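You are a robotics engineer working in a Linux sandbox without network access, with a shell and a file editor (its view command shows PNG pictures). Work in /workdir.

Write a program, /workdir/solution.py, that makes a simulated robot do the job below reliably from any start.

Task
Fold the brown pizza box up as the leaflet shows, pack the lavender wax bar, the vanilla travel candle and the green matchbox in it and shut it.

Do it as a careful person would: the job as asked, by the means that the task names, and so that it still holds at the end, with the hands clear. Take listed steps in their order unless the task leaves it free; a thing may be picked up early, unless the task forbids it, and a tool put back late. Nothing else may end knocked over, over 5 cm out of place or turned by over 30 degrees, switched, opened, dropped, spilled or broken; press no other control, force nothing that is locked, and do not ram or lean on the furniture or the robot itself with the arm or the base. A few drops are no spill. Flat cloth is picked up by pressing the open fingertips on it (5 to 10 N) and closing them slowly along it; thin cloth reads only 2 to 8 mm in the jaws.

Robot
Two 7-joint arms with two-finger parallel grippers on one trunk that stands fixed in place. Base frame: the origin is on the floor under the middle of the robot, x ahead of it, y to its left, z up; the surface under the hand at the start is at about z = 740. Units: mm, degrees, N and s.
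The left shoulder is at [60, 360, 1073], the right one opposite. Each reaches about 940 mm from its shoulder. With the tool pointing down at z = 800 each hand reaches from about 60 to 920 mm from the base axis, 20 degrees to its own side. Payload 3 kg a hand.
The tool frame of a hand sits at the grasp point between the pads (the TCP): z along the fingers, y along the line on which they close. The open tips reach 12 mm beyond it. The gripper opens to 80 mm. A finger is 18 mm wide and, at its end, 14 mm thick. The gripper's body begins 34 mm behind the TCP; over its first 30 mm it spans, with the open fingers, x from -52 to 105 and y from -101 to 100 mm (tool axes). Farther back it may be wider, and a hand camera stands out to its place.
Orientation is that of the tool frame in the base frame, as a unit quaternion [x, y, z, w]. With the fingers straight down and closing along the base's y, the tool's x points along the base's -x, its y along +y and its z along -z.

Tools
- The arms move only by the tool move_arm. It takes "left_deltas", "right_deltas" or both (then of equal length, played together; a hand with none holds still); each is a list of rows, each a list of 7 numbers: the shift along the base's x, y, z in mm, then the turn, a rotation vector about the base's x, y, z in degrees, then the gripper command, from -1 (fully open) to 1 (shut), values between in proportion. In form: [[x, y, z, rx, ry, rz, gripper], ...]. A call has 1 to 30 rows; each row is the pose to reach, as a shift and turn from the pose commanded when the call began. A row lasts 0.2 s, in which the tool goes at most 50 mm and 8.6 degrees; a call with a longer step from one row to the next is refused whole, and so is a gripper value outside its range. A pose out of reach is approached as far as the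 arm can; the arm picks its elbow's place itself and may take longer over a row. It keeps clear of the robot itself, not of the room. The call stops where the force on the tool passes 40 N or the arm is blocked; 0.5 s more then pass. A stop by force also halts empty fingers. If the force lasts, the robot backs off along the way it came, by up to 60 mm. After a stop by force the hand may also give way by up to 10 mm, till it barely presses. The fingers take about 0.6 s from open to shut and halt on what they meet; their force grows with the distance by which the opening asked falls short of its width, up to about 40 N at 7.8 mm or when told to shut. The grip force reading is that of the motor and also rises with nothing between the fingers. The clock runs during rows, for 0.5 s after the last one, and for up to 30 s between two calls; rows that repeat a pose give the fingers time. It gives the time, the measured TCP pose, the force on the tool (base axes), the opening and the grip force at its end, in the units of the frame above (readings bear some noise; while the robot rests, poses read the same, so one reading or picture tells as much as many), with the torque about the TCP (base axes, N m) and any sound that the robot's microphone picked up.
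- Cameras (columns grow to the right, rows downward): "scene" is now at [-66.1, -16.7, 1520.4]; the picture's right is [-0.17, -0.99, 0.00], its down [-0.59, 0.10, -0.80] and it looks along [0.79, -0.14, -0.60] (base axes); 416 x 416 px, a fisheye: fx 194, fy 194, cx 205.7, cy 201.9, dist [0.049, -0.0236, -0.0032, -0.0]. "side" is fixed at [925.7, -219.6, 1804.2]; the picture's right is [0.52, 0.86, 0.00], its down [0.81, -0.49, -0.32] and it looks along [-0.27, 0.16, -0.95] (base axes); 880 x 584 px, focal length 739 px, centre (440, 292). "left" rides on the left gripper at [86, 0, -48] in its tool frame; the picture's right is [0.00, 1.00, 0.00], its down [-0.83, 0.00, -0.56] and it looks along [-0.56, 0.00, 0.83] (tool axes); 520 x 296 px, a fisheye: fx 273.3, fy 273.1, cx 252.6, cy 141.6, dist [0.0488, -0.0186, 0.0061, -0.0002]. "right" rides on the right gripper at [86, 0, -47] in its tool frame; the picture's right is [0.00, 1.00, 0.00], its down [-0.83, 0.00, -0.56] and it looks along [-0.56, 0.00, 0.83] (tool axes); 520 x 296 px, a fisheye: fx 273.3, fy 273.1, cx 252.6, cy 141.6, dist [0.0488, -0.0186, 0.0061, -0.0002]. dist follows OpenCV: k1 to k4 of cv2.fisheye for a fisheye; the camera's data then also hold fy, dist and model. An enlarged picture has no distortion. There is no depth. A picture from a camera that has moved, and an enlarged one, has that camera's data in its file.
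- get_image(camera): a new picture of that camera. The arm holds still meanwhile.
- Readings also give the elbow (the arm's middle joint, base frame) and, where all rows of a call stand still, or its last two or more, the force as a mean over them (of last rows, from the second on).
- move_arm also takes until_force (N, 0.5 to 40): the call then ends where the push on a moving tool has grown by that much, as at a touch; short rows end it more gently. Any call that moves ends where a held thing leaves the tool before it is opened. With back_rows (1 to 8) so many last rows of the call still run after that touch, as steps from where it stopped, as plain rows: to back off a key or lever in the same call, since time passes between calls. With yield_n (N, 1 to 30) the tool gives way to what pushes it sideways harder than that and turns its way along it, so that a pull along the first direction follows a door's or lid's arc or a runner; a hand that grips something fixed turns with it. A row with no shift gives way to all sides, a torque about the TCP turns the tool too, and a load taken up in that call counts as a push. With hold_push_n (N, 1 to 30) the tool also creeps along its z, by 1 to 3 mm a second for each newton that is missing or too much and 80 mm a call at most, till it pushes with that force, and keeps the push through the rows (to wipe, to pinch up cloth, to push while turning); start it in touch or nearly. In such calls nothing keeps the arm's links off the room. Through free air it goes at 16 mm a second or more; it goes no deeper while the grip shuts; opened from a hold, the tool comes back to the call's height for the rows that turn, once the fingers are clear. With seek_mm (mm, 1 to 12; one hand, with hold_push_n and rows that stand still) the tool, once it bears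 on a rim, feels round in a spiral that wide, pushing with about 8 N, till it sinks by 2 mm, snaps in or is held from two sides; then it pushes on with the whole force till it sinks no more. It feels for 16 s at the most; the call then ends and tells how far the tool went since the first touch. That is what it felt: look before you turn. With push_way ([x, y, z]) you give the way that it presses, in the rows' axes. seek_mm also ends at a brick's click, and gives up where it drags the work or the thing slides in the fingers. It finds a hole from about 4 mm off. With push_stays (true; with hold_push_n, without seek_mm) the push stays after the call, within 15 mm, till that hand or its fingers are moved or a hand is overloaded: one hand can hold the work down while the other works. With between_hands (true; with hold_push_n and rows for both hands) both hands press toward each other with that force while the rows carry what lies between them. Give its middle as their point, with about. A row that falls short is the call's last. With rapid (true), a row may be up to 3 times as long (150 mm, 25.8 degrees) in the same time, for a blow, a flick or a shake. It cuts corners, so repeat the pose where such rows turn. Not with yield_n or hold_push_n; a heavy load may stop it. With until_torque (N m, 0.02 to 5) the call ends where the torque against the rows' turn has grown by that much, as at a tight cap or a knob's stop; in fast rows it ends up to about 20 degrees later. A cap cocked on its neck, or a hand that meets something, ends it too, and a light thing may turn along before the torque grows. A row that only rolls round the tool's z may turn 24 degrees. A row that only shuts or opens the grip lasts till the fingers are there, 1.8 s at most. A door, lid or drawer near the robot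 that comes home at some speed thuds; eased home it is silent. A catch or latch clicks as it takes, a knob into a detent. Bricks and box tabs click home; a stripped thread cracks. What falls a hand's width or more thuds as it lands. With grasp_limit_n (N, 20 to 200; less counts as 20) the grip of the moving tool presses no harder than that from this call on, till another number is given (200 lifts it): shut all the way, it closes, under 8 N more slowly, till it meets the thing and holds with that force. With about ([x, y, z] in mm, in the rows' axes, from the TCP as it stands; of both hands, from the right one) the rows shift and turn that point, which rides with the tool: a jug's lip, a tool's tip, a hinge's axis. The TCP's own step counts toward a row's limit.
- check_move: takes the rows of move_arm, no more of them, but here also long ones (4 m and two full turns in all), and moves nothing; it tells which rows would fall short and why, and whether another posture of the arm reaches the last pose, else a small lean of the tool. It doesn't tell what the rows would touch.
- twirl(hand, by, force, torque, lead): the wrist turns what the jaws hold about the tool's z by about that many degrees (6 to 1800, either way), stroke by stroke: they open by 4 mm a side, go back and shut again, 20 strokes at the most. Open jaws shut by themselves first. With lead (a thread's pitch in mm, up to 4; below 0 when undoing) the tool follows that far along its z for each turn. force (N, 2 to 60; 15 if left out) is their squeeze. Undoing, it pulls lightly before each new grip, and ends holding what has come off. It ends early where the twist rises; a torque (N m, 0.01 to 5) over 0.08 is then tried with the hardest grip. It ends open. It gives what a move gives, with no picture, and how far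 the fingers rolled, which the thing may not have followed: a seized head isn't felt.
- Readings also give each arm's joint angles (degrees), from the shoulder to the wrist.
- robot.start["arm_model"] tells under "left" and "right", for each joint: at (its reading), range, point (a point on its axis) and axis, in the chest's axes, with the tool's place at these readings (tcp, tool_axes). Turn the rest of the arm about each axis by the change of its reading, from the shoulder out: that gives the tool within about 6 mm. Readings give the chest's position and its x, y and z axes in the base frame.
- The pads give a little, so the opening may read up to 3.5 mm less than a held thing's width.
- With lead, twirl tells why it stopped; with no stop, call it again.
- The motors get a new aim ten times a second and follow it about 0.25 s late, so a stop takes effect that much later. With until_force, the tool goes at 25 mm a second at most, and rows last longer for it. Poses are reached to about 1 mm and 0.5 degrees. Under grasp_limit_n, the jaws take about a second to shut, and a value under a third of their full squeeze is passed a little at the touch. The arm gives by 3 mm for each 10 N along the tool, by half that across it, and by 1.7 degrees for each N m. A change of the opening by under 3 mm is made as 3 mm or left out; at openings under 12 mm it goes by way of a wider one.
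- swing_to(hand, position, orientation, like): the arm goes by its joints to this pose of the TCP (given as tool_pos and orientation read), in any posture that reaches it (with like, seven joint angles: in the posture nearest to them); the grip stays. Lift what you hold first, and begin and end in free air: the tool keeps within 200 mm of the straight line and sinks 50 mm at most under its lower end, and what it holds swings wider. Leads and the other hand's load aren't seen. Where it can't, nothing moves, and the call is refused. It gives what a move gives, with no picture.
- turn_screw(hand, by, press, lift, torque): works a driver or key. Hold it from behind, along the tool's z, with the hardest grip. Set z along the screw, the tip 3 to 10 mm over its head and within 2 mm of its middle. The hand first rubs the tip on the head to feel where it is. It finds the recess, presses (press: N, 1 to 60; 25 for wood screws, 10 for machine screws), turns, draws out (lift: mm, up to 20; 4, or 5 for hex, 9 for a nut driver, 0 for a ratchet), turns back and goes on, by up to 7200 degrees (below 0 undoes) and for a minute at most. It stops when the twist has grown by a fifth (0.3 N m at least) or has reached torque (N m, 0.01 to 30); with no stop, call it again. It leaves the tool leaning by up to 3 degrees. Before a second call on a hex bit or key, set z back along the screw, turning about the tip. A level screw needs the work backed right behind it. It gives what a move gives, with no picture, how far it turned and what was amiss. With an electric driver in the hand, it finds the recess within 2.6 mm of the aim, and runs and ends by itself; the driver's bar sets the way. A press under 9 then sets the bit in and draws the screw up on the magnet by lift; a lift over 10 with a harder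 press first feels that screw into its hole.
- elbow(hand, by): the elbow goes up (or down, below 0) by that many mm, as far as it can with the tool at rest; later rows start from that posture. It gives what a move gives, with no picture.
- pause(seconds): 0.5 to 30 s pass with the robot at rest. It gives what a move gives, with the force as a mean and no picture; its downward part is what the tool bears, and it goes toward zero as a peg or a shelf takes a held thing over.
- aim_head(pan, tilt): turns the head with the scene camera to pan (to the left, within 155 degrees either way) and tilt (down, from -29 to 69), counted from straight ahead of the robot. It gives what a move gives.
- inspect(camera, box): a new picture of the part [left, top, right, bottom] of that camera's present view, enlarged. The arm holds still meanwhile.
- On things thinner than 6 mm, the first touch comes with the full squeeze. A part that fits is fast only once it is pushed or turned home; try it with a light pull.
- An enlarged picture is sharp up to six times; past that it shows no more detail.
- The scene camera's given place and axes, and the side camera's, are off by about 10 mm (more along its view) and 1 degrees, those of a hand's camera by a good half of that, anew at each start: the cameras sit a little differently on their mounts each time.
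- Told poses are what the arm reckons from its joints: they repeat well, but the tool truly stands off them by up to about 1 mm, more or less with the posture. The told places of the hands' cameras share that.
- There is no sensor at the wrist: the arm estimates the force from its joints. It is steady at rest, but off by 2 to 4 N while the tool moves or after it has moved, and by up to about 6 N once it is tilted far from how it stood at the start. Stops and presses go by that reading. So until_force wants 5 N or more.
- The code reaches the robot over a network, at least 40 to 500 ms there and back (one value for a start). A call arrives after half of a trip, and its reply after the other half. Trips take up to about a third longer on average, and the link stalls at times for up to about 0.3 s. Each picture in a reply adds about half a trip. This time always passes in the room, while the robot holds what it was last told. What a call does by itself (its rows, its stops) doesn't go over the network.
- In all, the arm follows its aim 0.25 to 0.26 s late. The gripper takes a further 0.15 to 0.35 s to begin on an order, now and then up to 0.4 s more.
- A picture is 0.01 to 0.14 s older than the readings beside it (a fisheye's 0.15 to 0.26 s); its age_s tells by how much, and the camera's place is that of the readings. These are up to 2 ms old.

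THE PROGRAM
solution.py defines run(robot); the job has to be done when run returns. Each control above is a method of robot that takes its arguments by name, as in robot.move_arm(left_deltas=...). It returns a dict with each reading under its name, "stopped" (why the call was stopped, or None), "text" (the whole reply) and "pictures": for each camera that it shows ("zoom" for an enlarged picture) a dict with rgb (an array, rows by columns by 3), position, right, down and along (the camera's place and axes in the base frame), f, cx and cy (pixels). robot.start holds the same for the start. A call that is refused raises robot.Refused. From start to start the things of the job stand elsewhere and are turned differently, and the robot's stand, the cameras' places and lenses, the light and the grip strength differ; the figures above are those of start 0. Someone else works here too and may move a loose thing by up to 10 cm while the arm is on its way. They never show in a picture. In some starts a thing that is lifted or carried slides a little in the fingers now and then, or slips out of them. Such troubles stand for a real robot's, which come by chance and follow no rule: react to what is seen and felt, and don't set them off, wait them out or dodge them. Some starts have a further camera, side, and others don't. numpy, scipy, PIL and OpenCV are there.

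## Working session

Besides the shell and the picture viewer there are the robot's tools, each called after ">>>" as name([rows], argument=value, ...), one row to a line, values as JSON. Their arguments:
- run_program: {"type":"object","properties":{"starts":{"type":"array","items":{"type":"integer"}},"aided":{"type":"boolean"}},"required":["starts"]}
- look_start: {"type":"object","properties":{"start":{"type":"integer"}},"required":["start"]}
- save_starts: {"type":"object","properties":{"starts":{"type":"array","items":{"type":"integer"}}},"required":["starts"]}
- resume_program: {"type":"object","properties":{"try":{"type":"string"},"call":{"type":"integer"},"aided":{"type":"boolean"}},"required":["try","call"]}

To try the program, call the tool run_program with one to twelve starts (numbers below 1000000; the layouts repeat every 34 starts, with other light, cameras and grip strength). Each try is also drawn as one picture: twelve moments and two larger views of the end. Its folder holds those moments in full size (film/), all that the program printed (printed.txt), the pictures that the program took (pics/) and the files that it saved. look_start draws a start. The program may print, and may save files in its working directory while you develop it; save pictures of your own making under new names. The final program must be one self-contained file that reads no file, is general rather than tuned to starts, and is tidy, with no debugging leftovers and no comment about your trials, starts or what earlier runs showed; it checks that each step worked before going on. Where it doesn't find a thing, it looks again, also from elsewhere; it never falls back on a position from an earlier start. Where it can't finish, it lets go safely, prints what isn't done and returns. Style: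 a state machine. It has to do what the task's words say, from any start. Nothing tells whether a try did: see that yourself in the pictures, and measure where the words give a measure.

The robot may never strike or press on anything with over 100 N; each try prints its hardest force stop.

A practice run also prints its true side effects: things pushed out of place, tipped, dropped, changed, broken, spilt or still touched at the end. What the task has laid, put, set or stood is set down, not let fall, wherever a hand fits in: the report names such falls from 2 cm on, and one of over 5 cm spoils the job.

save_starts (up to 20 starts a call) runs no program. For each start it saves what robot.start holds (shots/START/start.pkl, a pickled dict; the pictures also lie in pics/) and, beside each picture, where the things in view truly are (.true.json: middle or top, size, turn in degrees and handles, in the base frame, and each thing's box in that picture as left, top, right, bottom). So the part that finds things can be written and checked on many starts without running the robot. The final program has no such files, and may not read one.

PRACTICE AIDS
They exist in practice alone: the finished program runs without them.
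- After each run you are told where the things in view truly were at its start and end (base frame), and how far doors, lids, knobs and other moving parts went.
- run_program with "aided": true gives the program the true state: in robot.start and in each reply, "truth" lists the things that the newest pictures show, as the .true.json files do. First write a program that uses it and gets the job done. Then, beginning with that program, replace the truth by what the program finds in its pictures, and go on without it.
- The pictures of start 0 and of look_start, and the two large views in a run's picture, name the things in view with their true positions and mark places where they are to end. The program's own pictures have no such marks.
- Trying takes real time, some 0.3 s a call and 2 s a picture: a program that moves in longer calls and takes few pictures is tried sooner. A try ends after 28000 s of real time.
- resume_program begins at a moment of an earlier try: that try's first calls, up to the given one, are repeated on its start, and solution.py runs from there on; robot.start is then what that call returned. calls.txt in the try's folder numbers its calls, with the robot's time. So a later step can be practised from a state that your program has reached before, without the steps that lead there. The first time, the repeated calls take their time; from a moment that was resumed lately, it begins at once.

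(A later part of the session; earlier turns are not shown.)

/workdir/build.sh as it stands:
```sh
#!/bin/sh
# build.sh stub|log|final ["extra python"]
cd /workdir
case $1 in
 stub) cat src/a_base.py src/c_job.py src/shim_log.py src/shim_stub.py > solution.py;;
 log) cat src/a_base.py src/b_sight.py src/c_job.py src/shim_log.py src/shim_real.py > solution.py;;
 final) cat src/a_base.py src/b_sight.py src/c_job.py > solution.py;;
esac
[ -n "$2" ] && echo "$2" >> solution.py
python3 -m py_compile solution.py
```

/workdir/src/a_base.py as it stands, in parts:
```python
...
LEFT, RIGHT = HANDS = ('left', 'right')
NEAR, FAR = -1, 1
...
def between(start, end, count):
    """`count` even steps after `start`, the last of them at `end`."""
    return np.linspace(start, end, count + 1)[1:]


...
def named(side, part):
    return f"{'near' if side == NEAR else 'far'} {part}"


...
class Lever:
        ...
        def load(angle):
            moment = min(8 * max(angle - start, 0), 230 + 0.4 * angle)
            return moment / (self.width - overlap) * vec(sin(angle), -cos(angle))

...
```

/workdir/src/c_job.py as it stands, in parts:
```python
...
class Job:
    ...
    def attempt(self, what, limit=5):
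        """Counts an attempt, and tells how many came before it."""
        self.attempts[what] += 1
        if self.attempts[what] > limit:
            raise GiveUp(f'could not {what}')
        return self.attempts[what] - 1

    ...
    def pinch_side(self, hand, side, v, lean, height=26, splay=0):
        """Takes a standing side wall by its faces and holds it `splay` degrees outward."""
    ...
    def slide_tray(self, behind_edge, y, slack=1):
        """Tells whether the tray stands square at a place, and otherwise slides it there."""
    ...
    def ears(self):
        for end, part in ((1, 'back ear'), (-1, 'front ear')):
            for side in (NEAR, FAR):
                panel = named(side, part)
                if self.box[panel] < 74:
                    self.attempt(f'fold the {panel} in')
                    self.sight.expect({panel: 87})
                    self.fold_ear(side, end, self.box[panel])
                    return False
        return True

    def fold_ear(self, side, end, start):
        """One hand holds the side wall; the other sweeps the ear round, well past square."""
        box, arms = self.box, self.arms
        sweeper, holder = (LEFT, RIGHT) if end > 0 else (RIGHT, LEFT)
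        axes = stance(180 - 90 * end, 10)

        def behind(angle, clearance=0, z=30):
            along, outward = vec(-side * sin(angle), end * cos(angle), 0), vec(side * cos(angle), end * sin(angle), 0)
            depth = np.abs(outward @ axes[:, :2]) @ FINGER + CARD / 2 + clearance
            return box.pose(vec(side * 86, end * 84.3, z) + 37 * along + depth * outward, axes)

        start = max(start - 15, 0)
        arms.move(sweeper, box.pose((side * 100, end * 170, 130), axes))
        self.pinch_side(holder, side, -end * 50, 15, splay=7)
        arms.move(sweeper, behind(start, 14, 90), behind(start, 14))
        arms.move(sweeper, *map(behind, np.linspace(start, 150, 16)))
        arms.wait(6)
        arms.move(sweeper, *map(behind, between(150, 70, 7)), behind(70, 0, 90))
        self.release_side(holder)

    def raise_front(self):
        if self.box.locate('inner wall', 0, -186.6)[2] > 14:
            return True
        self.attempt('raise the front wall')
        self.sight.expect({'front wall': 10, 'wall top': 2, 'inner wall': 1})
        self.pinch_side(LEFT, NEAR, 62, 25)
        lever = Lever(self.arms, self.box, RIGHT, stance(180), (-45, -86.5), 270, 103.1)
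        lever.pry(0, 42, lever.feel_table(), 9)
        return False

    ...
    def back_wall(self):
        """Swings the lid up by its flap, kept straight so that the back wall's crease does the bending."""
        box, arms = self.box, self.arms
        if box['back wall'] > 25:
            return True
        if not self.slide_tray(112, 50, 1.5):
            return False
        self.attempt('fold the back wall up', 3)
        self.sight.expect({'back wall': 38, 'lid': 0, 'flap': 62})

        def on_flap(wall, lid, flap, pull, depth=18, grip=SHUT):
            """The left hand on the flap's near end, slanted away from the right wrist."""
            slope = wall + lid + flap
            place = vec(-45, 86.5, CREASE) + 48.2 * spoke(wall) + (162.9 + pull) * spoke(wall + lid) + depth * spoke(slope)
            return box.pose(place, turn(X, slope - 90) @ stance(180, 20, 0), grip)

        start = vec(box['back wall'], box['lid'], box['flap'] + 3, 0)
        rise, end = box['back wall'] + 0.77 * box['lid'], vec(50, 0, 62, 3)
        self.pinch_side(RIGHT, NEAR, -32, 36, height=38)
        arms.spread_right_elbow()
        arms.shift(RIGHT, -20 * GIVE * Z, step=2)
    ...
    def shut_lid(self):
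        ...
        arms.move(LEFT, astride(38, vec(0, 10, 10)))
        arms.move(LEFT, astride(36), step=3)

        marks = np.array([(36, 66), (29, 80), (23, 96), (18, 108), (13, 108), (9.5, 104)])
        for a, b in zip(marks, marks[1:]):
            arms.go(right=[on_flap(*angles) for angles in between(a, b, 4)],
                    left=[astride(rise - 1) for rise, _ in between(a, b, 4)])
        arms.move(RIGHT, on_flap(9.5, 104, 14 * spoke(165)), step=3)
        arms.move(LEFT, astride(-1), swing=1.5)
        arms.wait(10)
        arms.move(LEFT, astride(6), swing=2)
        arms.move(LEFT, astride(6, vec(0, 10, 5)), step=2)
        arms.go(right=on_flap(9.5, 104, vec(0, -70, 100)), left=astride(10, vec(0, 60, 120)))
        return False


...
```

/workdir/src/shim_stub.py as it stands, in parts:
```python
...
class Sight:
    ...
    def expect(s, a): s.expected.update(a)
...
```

>>> resume_program(try="067_start23", call=514, aided=true)

```text
start 23: the program ran to its end; ended at 814 s after 28 calls; force stops 0; side effects: none; picture: runs/068_start23/film.png
truly, at the start (base frame, mm): brown pizza box middle [654.0, 27.0, 741.0], turned -13.0 degrees; lavender wax bar middle [662.0, -213.0, 749.0], turned 6.0 degrees; brown pizza box inside top [654.0, 29.0, 743.0], turned -13.0 degrees; vanilla travel candle middle [637.0, -302.0, 751.0], turned -129.0 degrees; green matchbox middle [809.0, -205.0, 748.0], turned 58.0 degrees; brown pizza box left lid wing middle [608.0, 262.0, 741.0], turned to 0.0 degrees (shut 90.0, open 0.0); brown pizza box left back ear middle [575.0, 158.0, 741.0], turned to 0.0 degrees (shut 90.0, open 0.0); brown pizza box lid middle [701.0, 238.0, 741.0], turned to 0.0 degrees (shut 90.0, open 0.0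); brown pizza box back wall middle [678.0, 135.0, 741.0], turned to -0.0 degrees (shut 90.0, open 0.0); brown pizza box inner wall middle [618.0, -134.0, 741.0], turned to 0.0 degrees (shut 90.0, open 0.0); brown pizza box lid flap middle [723.0, 337.0, 741.0], turned to 0.0 degrees (shut 90.0, open 0.0); brown pizza box wall top middle [623.0, -108.0, 741.0], turned to -0.0 degrees (shut 90.0, open 0.0); brown pizza box left side middle [550.0, 50.0, 741.0], turned to 0.0 degrees (shut 90.0, open 0.0); brown pizza box right lid wing middle [795.0, 220.0, 741.0], turned to 0.0 degrees (shut 90.0, open 0.0); brown pizza box left front ear middle [526.0, -60.0, 741.0], turned to -0.0 degrees (shut 90.0, open 0.0); brown pizza box right back ear middle [781.0, 111.0, 741.0], turned to 0.0 degrees (shut 90.0, open 0.0)
truly, at the end (base frame, mm): brown pizza box middle [617.0, 49.0, 741.0], turned 0.0 degrees; lavender wax bar middle [662.0, -213.0, 749.0], turned 6.0 degrees; brown pizza box inside top [617.0, 51.0, 743.0], turned 0.0 degrees; vanilla travel candle middle [637.0, -302.0, 751.0], turned -129.0 degrees; green matchbox middle [809.0, -205.0, 748.0], turned 58.0 degrees; brown pizza box lid flap middle [617.0, 298.0, 890.0], turned to 58.6 degrees (shut 90.0, open 0.0); brown pizza box lid middle [617.0, 240.0, 817.0], turned to 14.0 degrees (shut 90.0, open 0.0); brown pizza box left lid wing middle [541.0, 230.0, 833.0], turned to 94.2 degrees (shut 90.0, open 0.0); brown pizza box right lid wing middle [692.0, 230.0, 833.0], turned to 96.6 degrees (shut 90.0, open 0.0); brown pizza box wall top middle [617.0, -35.0, 790.0], turned to 88.4 degrees (shut 90.0, open 0.0); brown pizza box front wall middle [617.0, -38.0, 766.0], turned to 89.4 degrees (shut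 90.0, open 0.0); brown pizza box inner wall middle [617.0, -31.0, 766.0], turned to 90.7 degrees (shut 90.0, open 0.0); brown pizza box left front ear middle [564.0, -35.0, 766.0], turned to 89.6 degrees (shut 90.0, open 0.0); brown pizza box right front ear middle [669.0, -35.0, 766.0], turned to 89.6 degrees (shut 90.0, open 0.0); brown pizza box back wall middle [617.0, 157.0, 753.0], turned to 27.1 degrees (shut 90.0, open 0.0); brown pizza box left back ear middle [562.0, 134.0, 766.0], turned to 86.2 degrees (shut 90.0, open 0.0)
truly, parts that move: brown pizza box left lid wing turns from 90 (shut) to 0 (open) degrees: 0 at the start, 0 to 159.4 on the way, 94.2 at the end; brown pizza box left back ear turns from 90 (shut) to 0 (open) degrees: 0 at the start, 0 to 147.8 on the way, 86.2 at the end; brown pizza box lid turns from 90 (shut) to 0 (open) degrees: 0 at the start, -0.1 to 41.7 on the way, 14 at the end; brown pizza box back wall turns from 90 (shut) to 0 (open) degrees: -0 at the start, -0.4 to 28.1 on the way, 27.1 at the end; brown pizza box inner wall turns from 90 (shut) to 0 (open) degrees: 0 at the start, 0 to 107.9 on the way, 90.7 at the end; brown pizza box lid flap turns from 90 (shut) to 0 (open) degrees: 0 at the start, -0.1 to 108.3 on the way, 58.6 at the end; brown pizza box wall top turns from 90 (shut) to 0 (open) degrees: -0 at the start, -0.3 to 98.2 on the way, 88.4 at the end; brown pizza box left side turns from 90 (shut) to 0 (open) degrees: 0 at the start, -0.1 to 129.5 on the way, 89.3 at the end
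```

```bash
cd /workdir; cut -c1-200 runs/068_start23/trace.txt; python3 tools_log.py 68:23 3 26 'left,right,right_elbow,back wall,lid,flap,box' | cut -c1-170
```

```text
28 BACK_WALL seen 617.0 49.0 0.0 | 89 89 86 87 90 90 89 88 91 94 97 59 27 14
calls 28 seconds 58
3 pinch_si:527 l -22.1,205.0,268.5 F -1,1,2 w80 r -81.9,-32.1,37.8 F 0,-2,-1 w39 e 310,-295,1273 |-0 |0? |63? |0,0,2 y0 t0  
4 pinch_si:530 l -21.9,205.0,268.3 F -0,1,2 w80 r -81.6,-32.5,37.8 F 0,-2,-1 w3 e 310,-295,1273 |0 |0? |63? |0,0,2 y0 t0  
5 spread_r:290 l -21.8,204.8,268.4 F 0,2,2 w80 r -81.6,-32.6,38.0 F 1,-2,-1 w3 e 335,-347,1249 |-0 |0? |63? |0,0,2 y0 t0  
6 back_wal:826 l -22.3,205.0,268.6 F 0,2,2 w80 r -81.1,-32.5,37.5 F -3,-2,20 w3 e 335,-346,1248 |0 |0? |63? |0,0,1 y0 t0  
7 back_wal:827 l -45.4,305.8,18.0 F 0,0,2 w39 r -80.7,-32.6,37.3 F -3,-2,18 w3 e 335,-346,1248 |0? |-0 |63 |0,0,1 y0 t0  
8 back_wal:828 l -45.7,304.1,17.9 F -0,1,1 w3 r -80.7,-32.6,37.2 F -2,-2,19 w3 e 335,-346,1248 |0? |-0 |66 |0,0,2 y0 t0  
9 back_wal:834 l -46.0,306.4,31.9 F 1,-9,-1 w3 r -80.2,-30.6,37.3 F 0,1,18 w3 e 336,-345,1247 |0? |1 |60 |1,2,2 y0 t0  
10 back_wal:834 l -46.4,302.5,68.2 F -0,-10,-3 w3 r -80.3,-29.5,37.4 F 2,4,17 w3 e 337,-346,1246 |0? |4 |46 |1,3,2 y0 t0  
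11 back_wal:834 l -46.2,259.9,152.7 F 1,-3,-7 w3 r -80.5,-30.8,39.0 F -1,1,20 w3 e 337,-349,1246 |0? |18 |42 |1,4,6 y0 t3  
12 back_wal:834 l -45.6,171.6,215.4 F 2,1,-7 w3 r -79.7,-32.2,40.3 F -2,-2,24 w3 e 335,-349,1248 |0? |42 |36 |2,4,10 y0 t5  
13 back_wal:834 l -45.0,81.8,230.6 F 2,2,-2 w3 r -79.1,-31.2,38.4 F 2,3,18 w3 e 334,-343,1250 |0? |29 |37 |3,4,7 y0 t3  
14 back_wal:835 l -45.4,81.3,230.0 F 3,1,-4 w3 r -79.4,-32.7,38.1 F 1,-1,17 w3 e 334,-344,1249 |0? |26 |38 |3,2,6 y0 t3  
15 back_wal:836 l -44.9,216.8,182.5 F 1,2,-2 w3 r -79.5,-32.0,36.8 F 2,1,16 w3 e 335,-344,1249 |0? |14 |59 |2,2,4 y0 t1  
16 back_wal:837 l -44.8,217.6,181.8 F 2,3,0 w39 r -79.6,-31.1,35.9 F 4,2,13 w3 e 335,-342,1248 |0? |14 |59 |2,2,2 y0 t0  
17 back_wal:838 l -45.1,189.7,248.9 F 2,4,-2 w39 r -79.7,-31.2,35.9 F 3,1,12 w3 e 335,-343,1248 |28 |14? |59 |2,2,2 y0 t0  
18 back_wal:839 l -45.2,190.0,248.6 F 2,3,-1 w39 r -81.2,-32.5,37.7 F 2,-1,-2 w3 e 335,-346,1249 |28 |14? |59 |0,0,3 y0 t1  
19 release_:535 l -45.3,190.1,248.6 F 2,3,-1 w39 r -81.0,-32.3,38.2 F 2,-2,-3 w32 e 335,-348,1249 |27 |14? |59 |1,0,1 y0 t0  
20 release_:536 l -45.1,190.0,248.5 F 2,3,-1 w39 r -80.9,-32.8,98.2 F 0,-1,-4 w32 e 303,-352,1291 |27? |14 |59 |1,0,1 y0 t0  
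21 clear_ha:508 l -31.3,175.9,283.4 F 1,2,-0 w39 r -81.0,-56.3,220.4 F 0,-1,-3 w32 e 215,-362,1361 |27? |14 |59 |1,0,1 y0 t0  
22 raise_el:284 l -31.4,176.0,283.5 F 1,2,-0 w39 r -81.1,-56.2,220.1 F 0,-1,-3 w32 e 215,-362,1360 |27? |14 |59 |1,0,1 y0 t0  
23 raise_el:284 l -31.4,175.9,283.5 F 1,2,-0 w39 r -81.4,-56.0,220.7 F 2,-1,-3 w32 e 204,-344,1365 |27? |14 |59 |1,0,1 y0 t0  
24 clear_ha:511 l 0.1,249.9,268.0 F 0,1,1 w80 r 0.4,-190.6,268.2 F 1,-2,-0 w80 e 206,-341,1364 |27 |14 |59 |1,0,1 y0 t0  
```

```bash
cd /workdir; python3 - <<'E'
import pickle
for run in ('067_start23','067_start19','065_start20'):
    L=pickle.load(open(f'runs/{run}/log.pkl','rb')); last=None; o=run
    for r in L:
        if 'near back ear' not in r['T']: continue
        a=r['T']['near back ear']['now']
        st=[x for x in r['stack'] if x[0] not in ('call','play','go','move','run','step','run0','shift','grip','stroke','wait')]
        if r['n']>165 and r['n']<520 and (last is None or abs(a-last)>1.5): o+=f" | {r['n']} {r['state'][:7]} {st[-1][0][:9]} {a:.0f} (s{r['T']['near side']['now']:.0f})"; last=a
    print(o)
E
```

```text
067_start23 | 166 BEND_SI shot 0 (s76) | 173 EARS fold_ear 148 (s83) | 175 EARS fold_ear 86 (s83) | 238 RAISE_F pinch_sid 83 (s90) | 261 LOCK_FR pinch_sid 78 (s90)
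067_start19 | 166 BEND_SI shot 0 (s76) | 172 EARS fold_ear 151 (s83) | 174 EARS fold_ear 88 (s83) | 237 RAISE_F pinch_sid 85 (s90) | 260 LOCK_FR pinch_sid 83 (s90)
065_start20 | 166 EARS fold_ear 148 (s83) | 167 EARS fold_ear 87 (s83) | 225 RAISE_F pinch_sid 84 (s76) | 226 RAISE_F pinch_sid 80 (s90) | 249 LOCK_FR pinch_sid 76 (s90) | 497 BACK_WA back_wall 78 (s89)
```

```bash
cd /workdir
python3 - <<'E'
p='src/c_job.py'; s=open(p).read()
s=s.replace("self.pinch_side(LEFT, NEAR, 62, 25)","self.pinch_side(LEFT, NEAR, 61, 25, height=33)")
s=s.replace('''                    self.attempt(f'fold the {panel} in')
                    self.sight.expect({panel: 87})
                    self.fold_ear(side, end, self.box[panel])
''','''                    self.fold_ear(panel, side, end)
''')
s=s.replace('''    def fold_ear(self, side, end, start):''','''    def fold_ear(self, panel, side, end):''')
s=s.replace('''        sweeper, holder = (LEFT, RIGHT) if end > 0 else (RIGHT, LEFT)
''','''        sweeper, holder, top = (LEFT, RIGHT, 158) if end > 0 else (RIGHT, LEFT, 150)
        self.attempt(f'fold the {panel} in')
        self.sight.expect({panel: 0.58 * top})
''')
s=s.replace("start = max(start - 15, 0)","start = max(box[panel] - 15, 0)")
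s=s.replace("self.pinch_side(holder, side, -end * 50, 15, splay=7)","self.pinch_side(holder, side, -end * 50, 15, splay=0 if arms.clicks else 7)")
s=s.replace("np.linspace(start, 150, 16)","np.linspace(start, top, 16)").replace("between(150, 70, 7)","between(top, 70, 7)")
s=s.replace('''        if not self.slide_tray(112, 50, 1.5):
            return False
''','''        if not self.slide_tray(112, 50, 1.5):
            return False
        for side in (NEAR, FAR):
            ear = named(side, 'back ear')
            if box[ear] < 84 and self.attempts[f'fold the {ear} in'] < 3:
                self.fold_ear(ear, side, 1)  # an ear that stands out would jam the wall
                return False
''')
open(p,'w').write(s)
E
./build.sh stub "START_AT='BACK_WALL'; RESUME={'edge':504,'clicks':2}"
```

```text
(no output)
```

>>> resume_program(try="067_start23", call=514, aided=true)

```text
start 23: the program ran to its end; ended at 962 s after 121 calls; force stops 0; side effects: none; picture: runs/069_start23/film.png
truly, at the start (base frame, mm): brown pizza box middle [654.0, 27.0, 741.0], turned -13.0 degrees; lavender wax bar middle [662.0, -213.0, 749.0], turned 6.0 degrees; brown pizza box inside top [654.0, 29.0, 743.0], turned -13.0 degrees; vanilla travel candle middle [637.0, -302.0, 751.0], turned -129.0 degrees; green matchbox middle [809.0, -205.0, 748.0], turned 58.0 degrees; brown pizza box left lid wing middle [608.0, 262.0, 741.0], turned to 0.0 degrees (shut 90.0, open 0.0); brown pizza box left back ear middle [575.0, 158.0, 741.0], turned to 0.0 degrees (shut 90.0, open 0.0); brown pizza box lid middle [701.0, 238.0, 741.0], turned to 0.0 degrees (shut 90.0, open 0.0); brown pizza box back wall middle [678.0, 135.0, 741.0], turned to -0.0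 degrees (shut 90.0, open 0.0); brown pizza box inner wall middle [618.0, -134.0, 741.0], turned to 0.0 degrees (shut 90.0, open 0.0); brown pizza box lid flap middle [723.0, 337.0, 741.0], turned to 0.0 degrees (shut 90.0, open 0.0); brown pizza box wall top middle [623.0, -108.0, 741.0], turned to -0.0 degrees (shut 90.0, open 0.0); brown pizza box left side middle [550.0, 50.0, 741.0], turned to 0.0 degrees (shut 90.0, open 0.0); brown pizza box right lid wing middle [795.0, 220.0, 741.0], turned to 0.0 degrees (shut 90.0, open 0.0); brown pizza box left front ear middle [526.0, -60.0, 741.0], turned to -0.0 degrees (shut 90.0, open 0.0); brown pizza box right back ear middle [781.0, 111.0, 741.0], turned to 0.0 degrees (shut 90.0, open 0.0)
truly, at the end (base frame, mm): brown pizza box middle [615.0, 47.0, 741.0], turned -3.0 degrees; lavender wax bar middle [645.0, 56.0, 752.0], turned 87.0 degrees; brown pizza box inside top [615.0, 49.0, 743.0], turned -3.0 degrees; vanilla travel candle middle [580.0, 26.0, 754.0], turned 139.0 degrees; green matchbox middle [584.0, 89.0, 751.0], turned 87.0 degrees; brown pizza box wall top middle [610.0, -36.0, 790.0], turned to 88.9 degrees (shut 90.0, open 0.0); brown pizza box front wall middle [610.0, -39.0, 766.0], turned to 89.4 degrees (shut 90.0, open 0.0); brown pizza box inner wall middle [611.0, -32.0, 766.0], turned to 90.3 degrees (shut 90.0, open 0.0); brown pizza box lid flap middle [611.0, -28.0, 764.0], turned to 85.2 degrees (shut 90.0, open 0.0); brown pizza box back wall middle [619.0, 135.0, 766.0], turned to 87.6 degrees (shut 90.0, open 0.0); brown pizza box lid middle [615.0, 54.0, 787.0], turned to 94.5 degrees (shut 90.0, open 0.0); brown pizza box left back ear middle [565.0, 133.0, 766.0], turned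 to 90.4 degrees (shut 90.0, open 0.0); brown pizza box right back ear middle [674.0, 128.0, 766.0], turned to 89.5 degrees (shut 90.0, open 0.0); brown pizza box right lid wing middle [690.0, 48.0, 768.0], turned to 96.5 degrees (shut 90.0, open 0.0); brown pizza box right side middle [696.0, 43.0, 766.0], turned to 89.6 degrees (shut 90.0, open 0.0); brown pizza box left lid wing middle [539.0, 56.0, 768.0], turned to 94.1 degrees (shut 90.0, open 0.0)
truly, parts that move: brown pizza box left lid wing turns from 90 (shut) to 0 (open) degrees: 0 at the start, 0 to 94.2 on the way, 94.1 at the end; brown pizza box left back ear turns from 90 (shut) to 0 (open) degrees: 0 at the start, 0 to 161.6 on the way, 90.4 at the end; brown pizza box lid turns from 90 (shut) to 0 (open) degrees: 0 at the start, -0.6 to 94.5 on the way, 94.5 at the end; brown pizza box back wall turns from 90 (shut) to 0 (open) degrees: -0 at the start, -0.1 to 90.5 on the way, 87.6 at the end; brown pizza box inner wall turns from 90 (shut) to 0 (open) degrees: 0 at the start, 0 to 90.3 on the way, 90.3 at the end; brown pizza box lid flap turns from 90 (shut) to 0 (open) degrees: 0 at the start, 0 to 93.6 on the way, 85.2 at the end; brown pizza box wall top turns from 90 (shut) to 0 (open) degrees: -0 at the start, -0 to 89 on the way, 88.9 at the end; brown pizza box left side turns from 90 (shut) to 0 (open) degrees: 0 at the start, 0 to 89.8 on the way, 89.1 at the end
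```

```bash
cd /workdir; cut -c1-200 runs/069_start23/trace.txt; python3 tools_log.py 69:23 3 45 'left,right,near back ear,lid,flap,box' | cut -c1-170 | grep -v "clear_ha\|raise_el"
```

```text
19 BACK_WALL seen 616.0 49.0 0.0 | 90 89 96 87 0 0 89 89 90 94 97 63 -0 0
44 BACK_WALL seen 616.0 48.0 0.0 | 89 89 96 87 0 0 89 89 90 94 97 61 34 -1
  close lavender wax bar [ 662. -213.  749.] [662.0, -213.0, 749.0] 6.0
60 PACK seen 618.0 48.0 0.0 | 89 89 96 87 0 0 89 89 90 94 97 61 34 -1
  close vanilla travel candle [ 637. -302.  751.] [637.0, -302.0, 751.0] -129.0
76 PACK seen 618.0 48.0 0.0 | 89 89 96 87 0 0 89 89 90 94 97 61 34 -1
  close green matchbox [ 809. -205.  748.] [809.0, -205.0, 748.0] 58.0
92 PACK seen 616.0 48.0 0.0 | 89 89 96 87 0 0 89 89 90 94 97 61 34 -1
93 PACK seen 616.0 48.0 0.0 | 89 89 96 87 0 0 89 89 90 94 97 61 34 -1
121 SHUT_LID seen 615.0 47.0 -3.0 | 89 90 90 90 0 0 89 89 90 94 96 85 88 94
calls 121 seconds 204
3 fold_ear:674 l -100.5,170.0,130.2 F -1,1,2 w0 r -22.0,-235.6,268.3 F 2,-2,-0 w80 |78 |0 |63 |0,0,2 y0 t0  
4 pinch_si:527 l -100.4,170.1,129.7 F -1,2,2 w0 r -81.5,-50.2,26.0 F 2,-1,0 w39 |78 |0 |63 |0,0,2 y0 t0  
5 pinch_si:530 l -100.3,170.1,129.6 F -1,2,2 w0 r -81.6,-50.1,26.1 F 2,-1,-0 w3 |78 |0 |63 |0,0,2 y0 t0  
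6 fold_ear:676 l -67.3,127.2,29.4 F 1,2,1 w0 r -81.2,-50.1,26.1 F 2,-2,-1 w3 |78 |0 |63? |0,0,2 y0 t0  
7 fold_ear:677 l -55.6,56.8,29.7 F -0,2,1 w0 r -81.5,-50.2,26.1 F 1,-3,-1 w3 |162 |0 |63? |0,0,2 y0 t0  
8 fold_ear:678 l -55.6,56.8,29.7 F -0,2,1 w0 r -81.4,-50.2,26.1 F 1,-2,-1 w3 |162 |0 |63? |0,0,2 y0 t0  
9 fold_ear:679 l -56.4,111.5,89.4 F 0,1,1 w0 r -81.2,-50.1,26.2 F 2,-2,-0 w3 |96 |-0 |63? |0,0,2 y0 t0  
10 release_:535 l -56.2,111.0,89.4 F -0,1,1 w0 r -81.3,-50.2,26.2 F 2,-2,-0 w32 |96 |0 |63? |0,0,2 y0 t0  
11 release_:536 l -56.2,111.1,89.3 F 0,1,1 w0 r -81.7,-50.7,86.5 F 1,-2,-2 w32 |96 |0 |63? |0,0,2 y0 t0  
20 pinch_si:527 l -0.6,249.8,267.8 F -1,1,0 w80 r -81.7,-32.0,38.3 F 0,-1,-2 w40 |96 |0 |63 |0,0,2 y0 t0  
21 pinch_si:530 l -0.4,249.7,267.5 F -1,1,0 w80 r -81.7,-32.4,38.0 F 0,-1,-2 w2 |96 |0? |63 |0,-1,2 y0 t0  
22 spread_r:290 l -0.4,249.6,267.6 F -1,0,-0 w80 r -82.0,-32.2,38.1 F 2,-1,-2 w2 |96 |0? |63 |0,0,2 y0 t0  
23 back_wal:831 l -0.9,249.7,267.9 F -1,1,-0 w80 r -81.4,-32.1,38.0 F -3,-4,20 w2 |96 |-0 |63 |0,0,2 y0 t0  
24 back_wal:832 l -45.6,305.3,18.0 F 2,2,1 w39 r -81.0,-32.0,38.0 F -2,-4,17 w2 |96 |-0 |63 |0,0,1 y0 t0  
25 back_wal:833 l -46.2,303.8,17.3 F 2,-1,1 w3 r -80.9,-31.9,37.9 F -1,-2,17 w2 |96 |-0 |65 |1,0,1 y0 t0  
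26 back_wal:839 l -46.2,306.3,32.3 F -0,-12,-1 w3 r -80.5,-29.7,37.9 F 0,3,17 w2 |96 |1 |60 |1,2,2 y0 t0  
27 back_wal:839 l -46.5,303.0,68.2 F 0,-11,-4 w3 r -80.2,-28.8,38.1 F 1,4,18 w2 |96 |4 |46 |1,4,2 y0 t1  
28 back_wal:839 l -46.0,260.0,152.4 F 1,-3,-5 w3 r -80.0,-29.4,39.3 F 1,4,20 w2 |96 |8 |44 |2,4,5 y0 t2  
29 back_wal:839 l -45.3,172.6,215.3 F 1,2,-2 w3 r -79.7,-29.9,39.1 F -1,4,20 w2 |96 |9 |43 |2,3,5 y0 t2  
30 back_wal:839 l -45.4,82.8,230.5 F 2,3,-1 w3 r -79.5,-30.2,38.6 F -1,2,19 w2 |96 |8 |41 |3,3,4 y0 t2  
31 back_wal:840 l -45.7,82.5,230.0 F 2,2,-3 w3 r -79.4,-32.2,38.4 F -1,-1,18 w2 |96 |8 |42 |3,1,4 y0 t2  
32 back_wal:841 l -45.3,216.1,181.5 F 0,-2,-3 w3 r -79.6,-31.9,37.9 F 0,-0,18 w2 |96 |2 |61 |3,0,3 y0 t1  
33 back_wal:842 l -45.8,217.3,182.1 F 2,1,0 w39 r -79.4,-31.4,37.4 F 2,2,16 w2 |96 |-0 |61 |3,0,2 y0 t0  
34 back_wal:843 l -45.5,190.4,248.5 F 3,2,-1 w39 r -79.4,-31.4,37.4 F 1,2,17 w2 |96 |-0 |61 |3,0,2 y0 t0  
35 back_wal:844 l -45.2,190.5,248.1 F 3,1,-1 w39 r -82.0,-32.8,37.6 F 2,-1,-2 w2 |96 |-0 |61 |0,-1,2 y0 t0  
36 release_:535 l -45.2,190.4,248.2 F 3,1,-1 w39 r -80.9,-32.4,37.9 F 1,-1,-2 w33 |96 |-1 |61 |0,-1,1 y0 t0  
37 release_:536 l -45.3,190.3,248.1 F 3,1,-1 w39 r -81.5,-32.8,98.0 F 1,-1,-2 w33 |96 |-1 |61 |0,-1,1 y0 t0  
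```

```bash
cd /workdir; sed -i 's/(LEFT, RIGHT, 158) if end/(LEFT, RIGHT, 156) if end/; s/astride(-1), swing=1.5/astride(1), swing=1.5/' src/c_job.py; python3 - <<'E'
import pickle,cv2,glob,numpy as np
for f in sorted(glob.glob('runs/067_start19/look*.pkl'))[-14:]:
    d=pickle.load(open(f,'rb')); print(f[-10:],d['kind'],d['state'],end=' | ')
def tri(f):
    v=pickle.load(open(f,'rb'))['views']; return np.hstack([cv2.resize(v['zoom']['rgb'],(296,296),interpolation=cv2.INTER_AREA),v['left']['rgb'],v['right']['rgb']])
F=sorted(glob.glob('runs/067_start19/look*.pkl')); D=[pickle.load(open(f,'rb')) for f in F]
fl=[f for f,d in zip(F,D) if d['kind']=='follow']
cl=[d['views']['right']['rgb'] for d in D if d['kind'].startswith('close')]
g=[d['views']['zoom']['rgb'] for d in D if d['kind']=='goods'][0]
rows=[tri(fl[-2]),tri(fl[-1]),np.hstack([cv2.resize(g,(296,296)),cl[0],cl[1]])]
cv2.imwrite('v/a.png',np.vstack(rows)[:,:,::-1])
E
```

```text
look24.pkl follow FLAP | look25.pkl follow BACK_WALL | look26.pkl follow BACK_WALL | look27.pkl goods PACK | look28.pkl close lavender wax bar PACK | look29.pkl follow PACK | look30.pkl goods PACK | look31.pkl close vanilla travel candle PACK | look32.pkl follow PACK | look33.pkl goods PACK | look34.pkl close green matchbox PACK | look35.pkl follow PACK | look36.pkl goods PACK | look37.pkl follow SHUT_LID | 
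```

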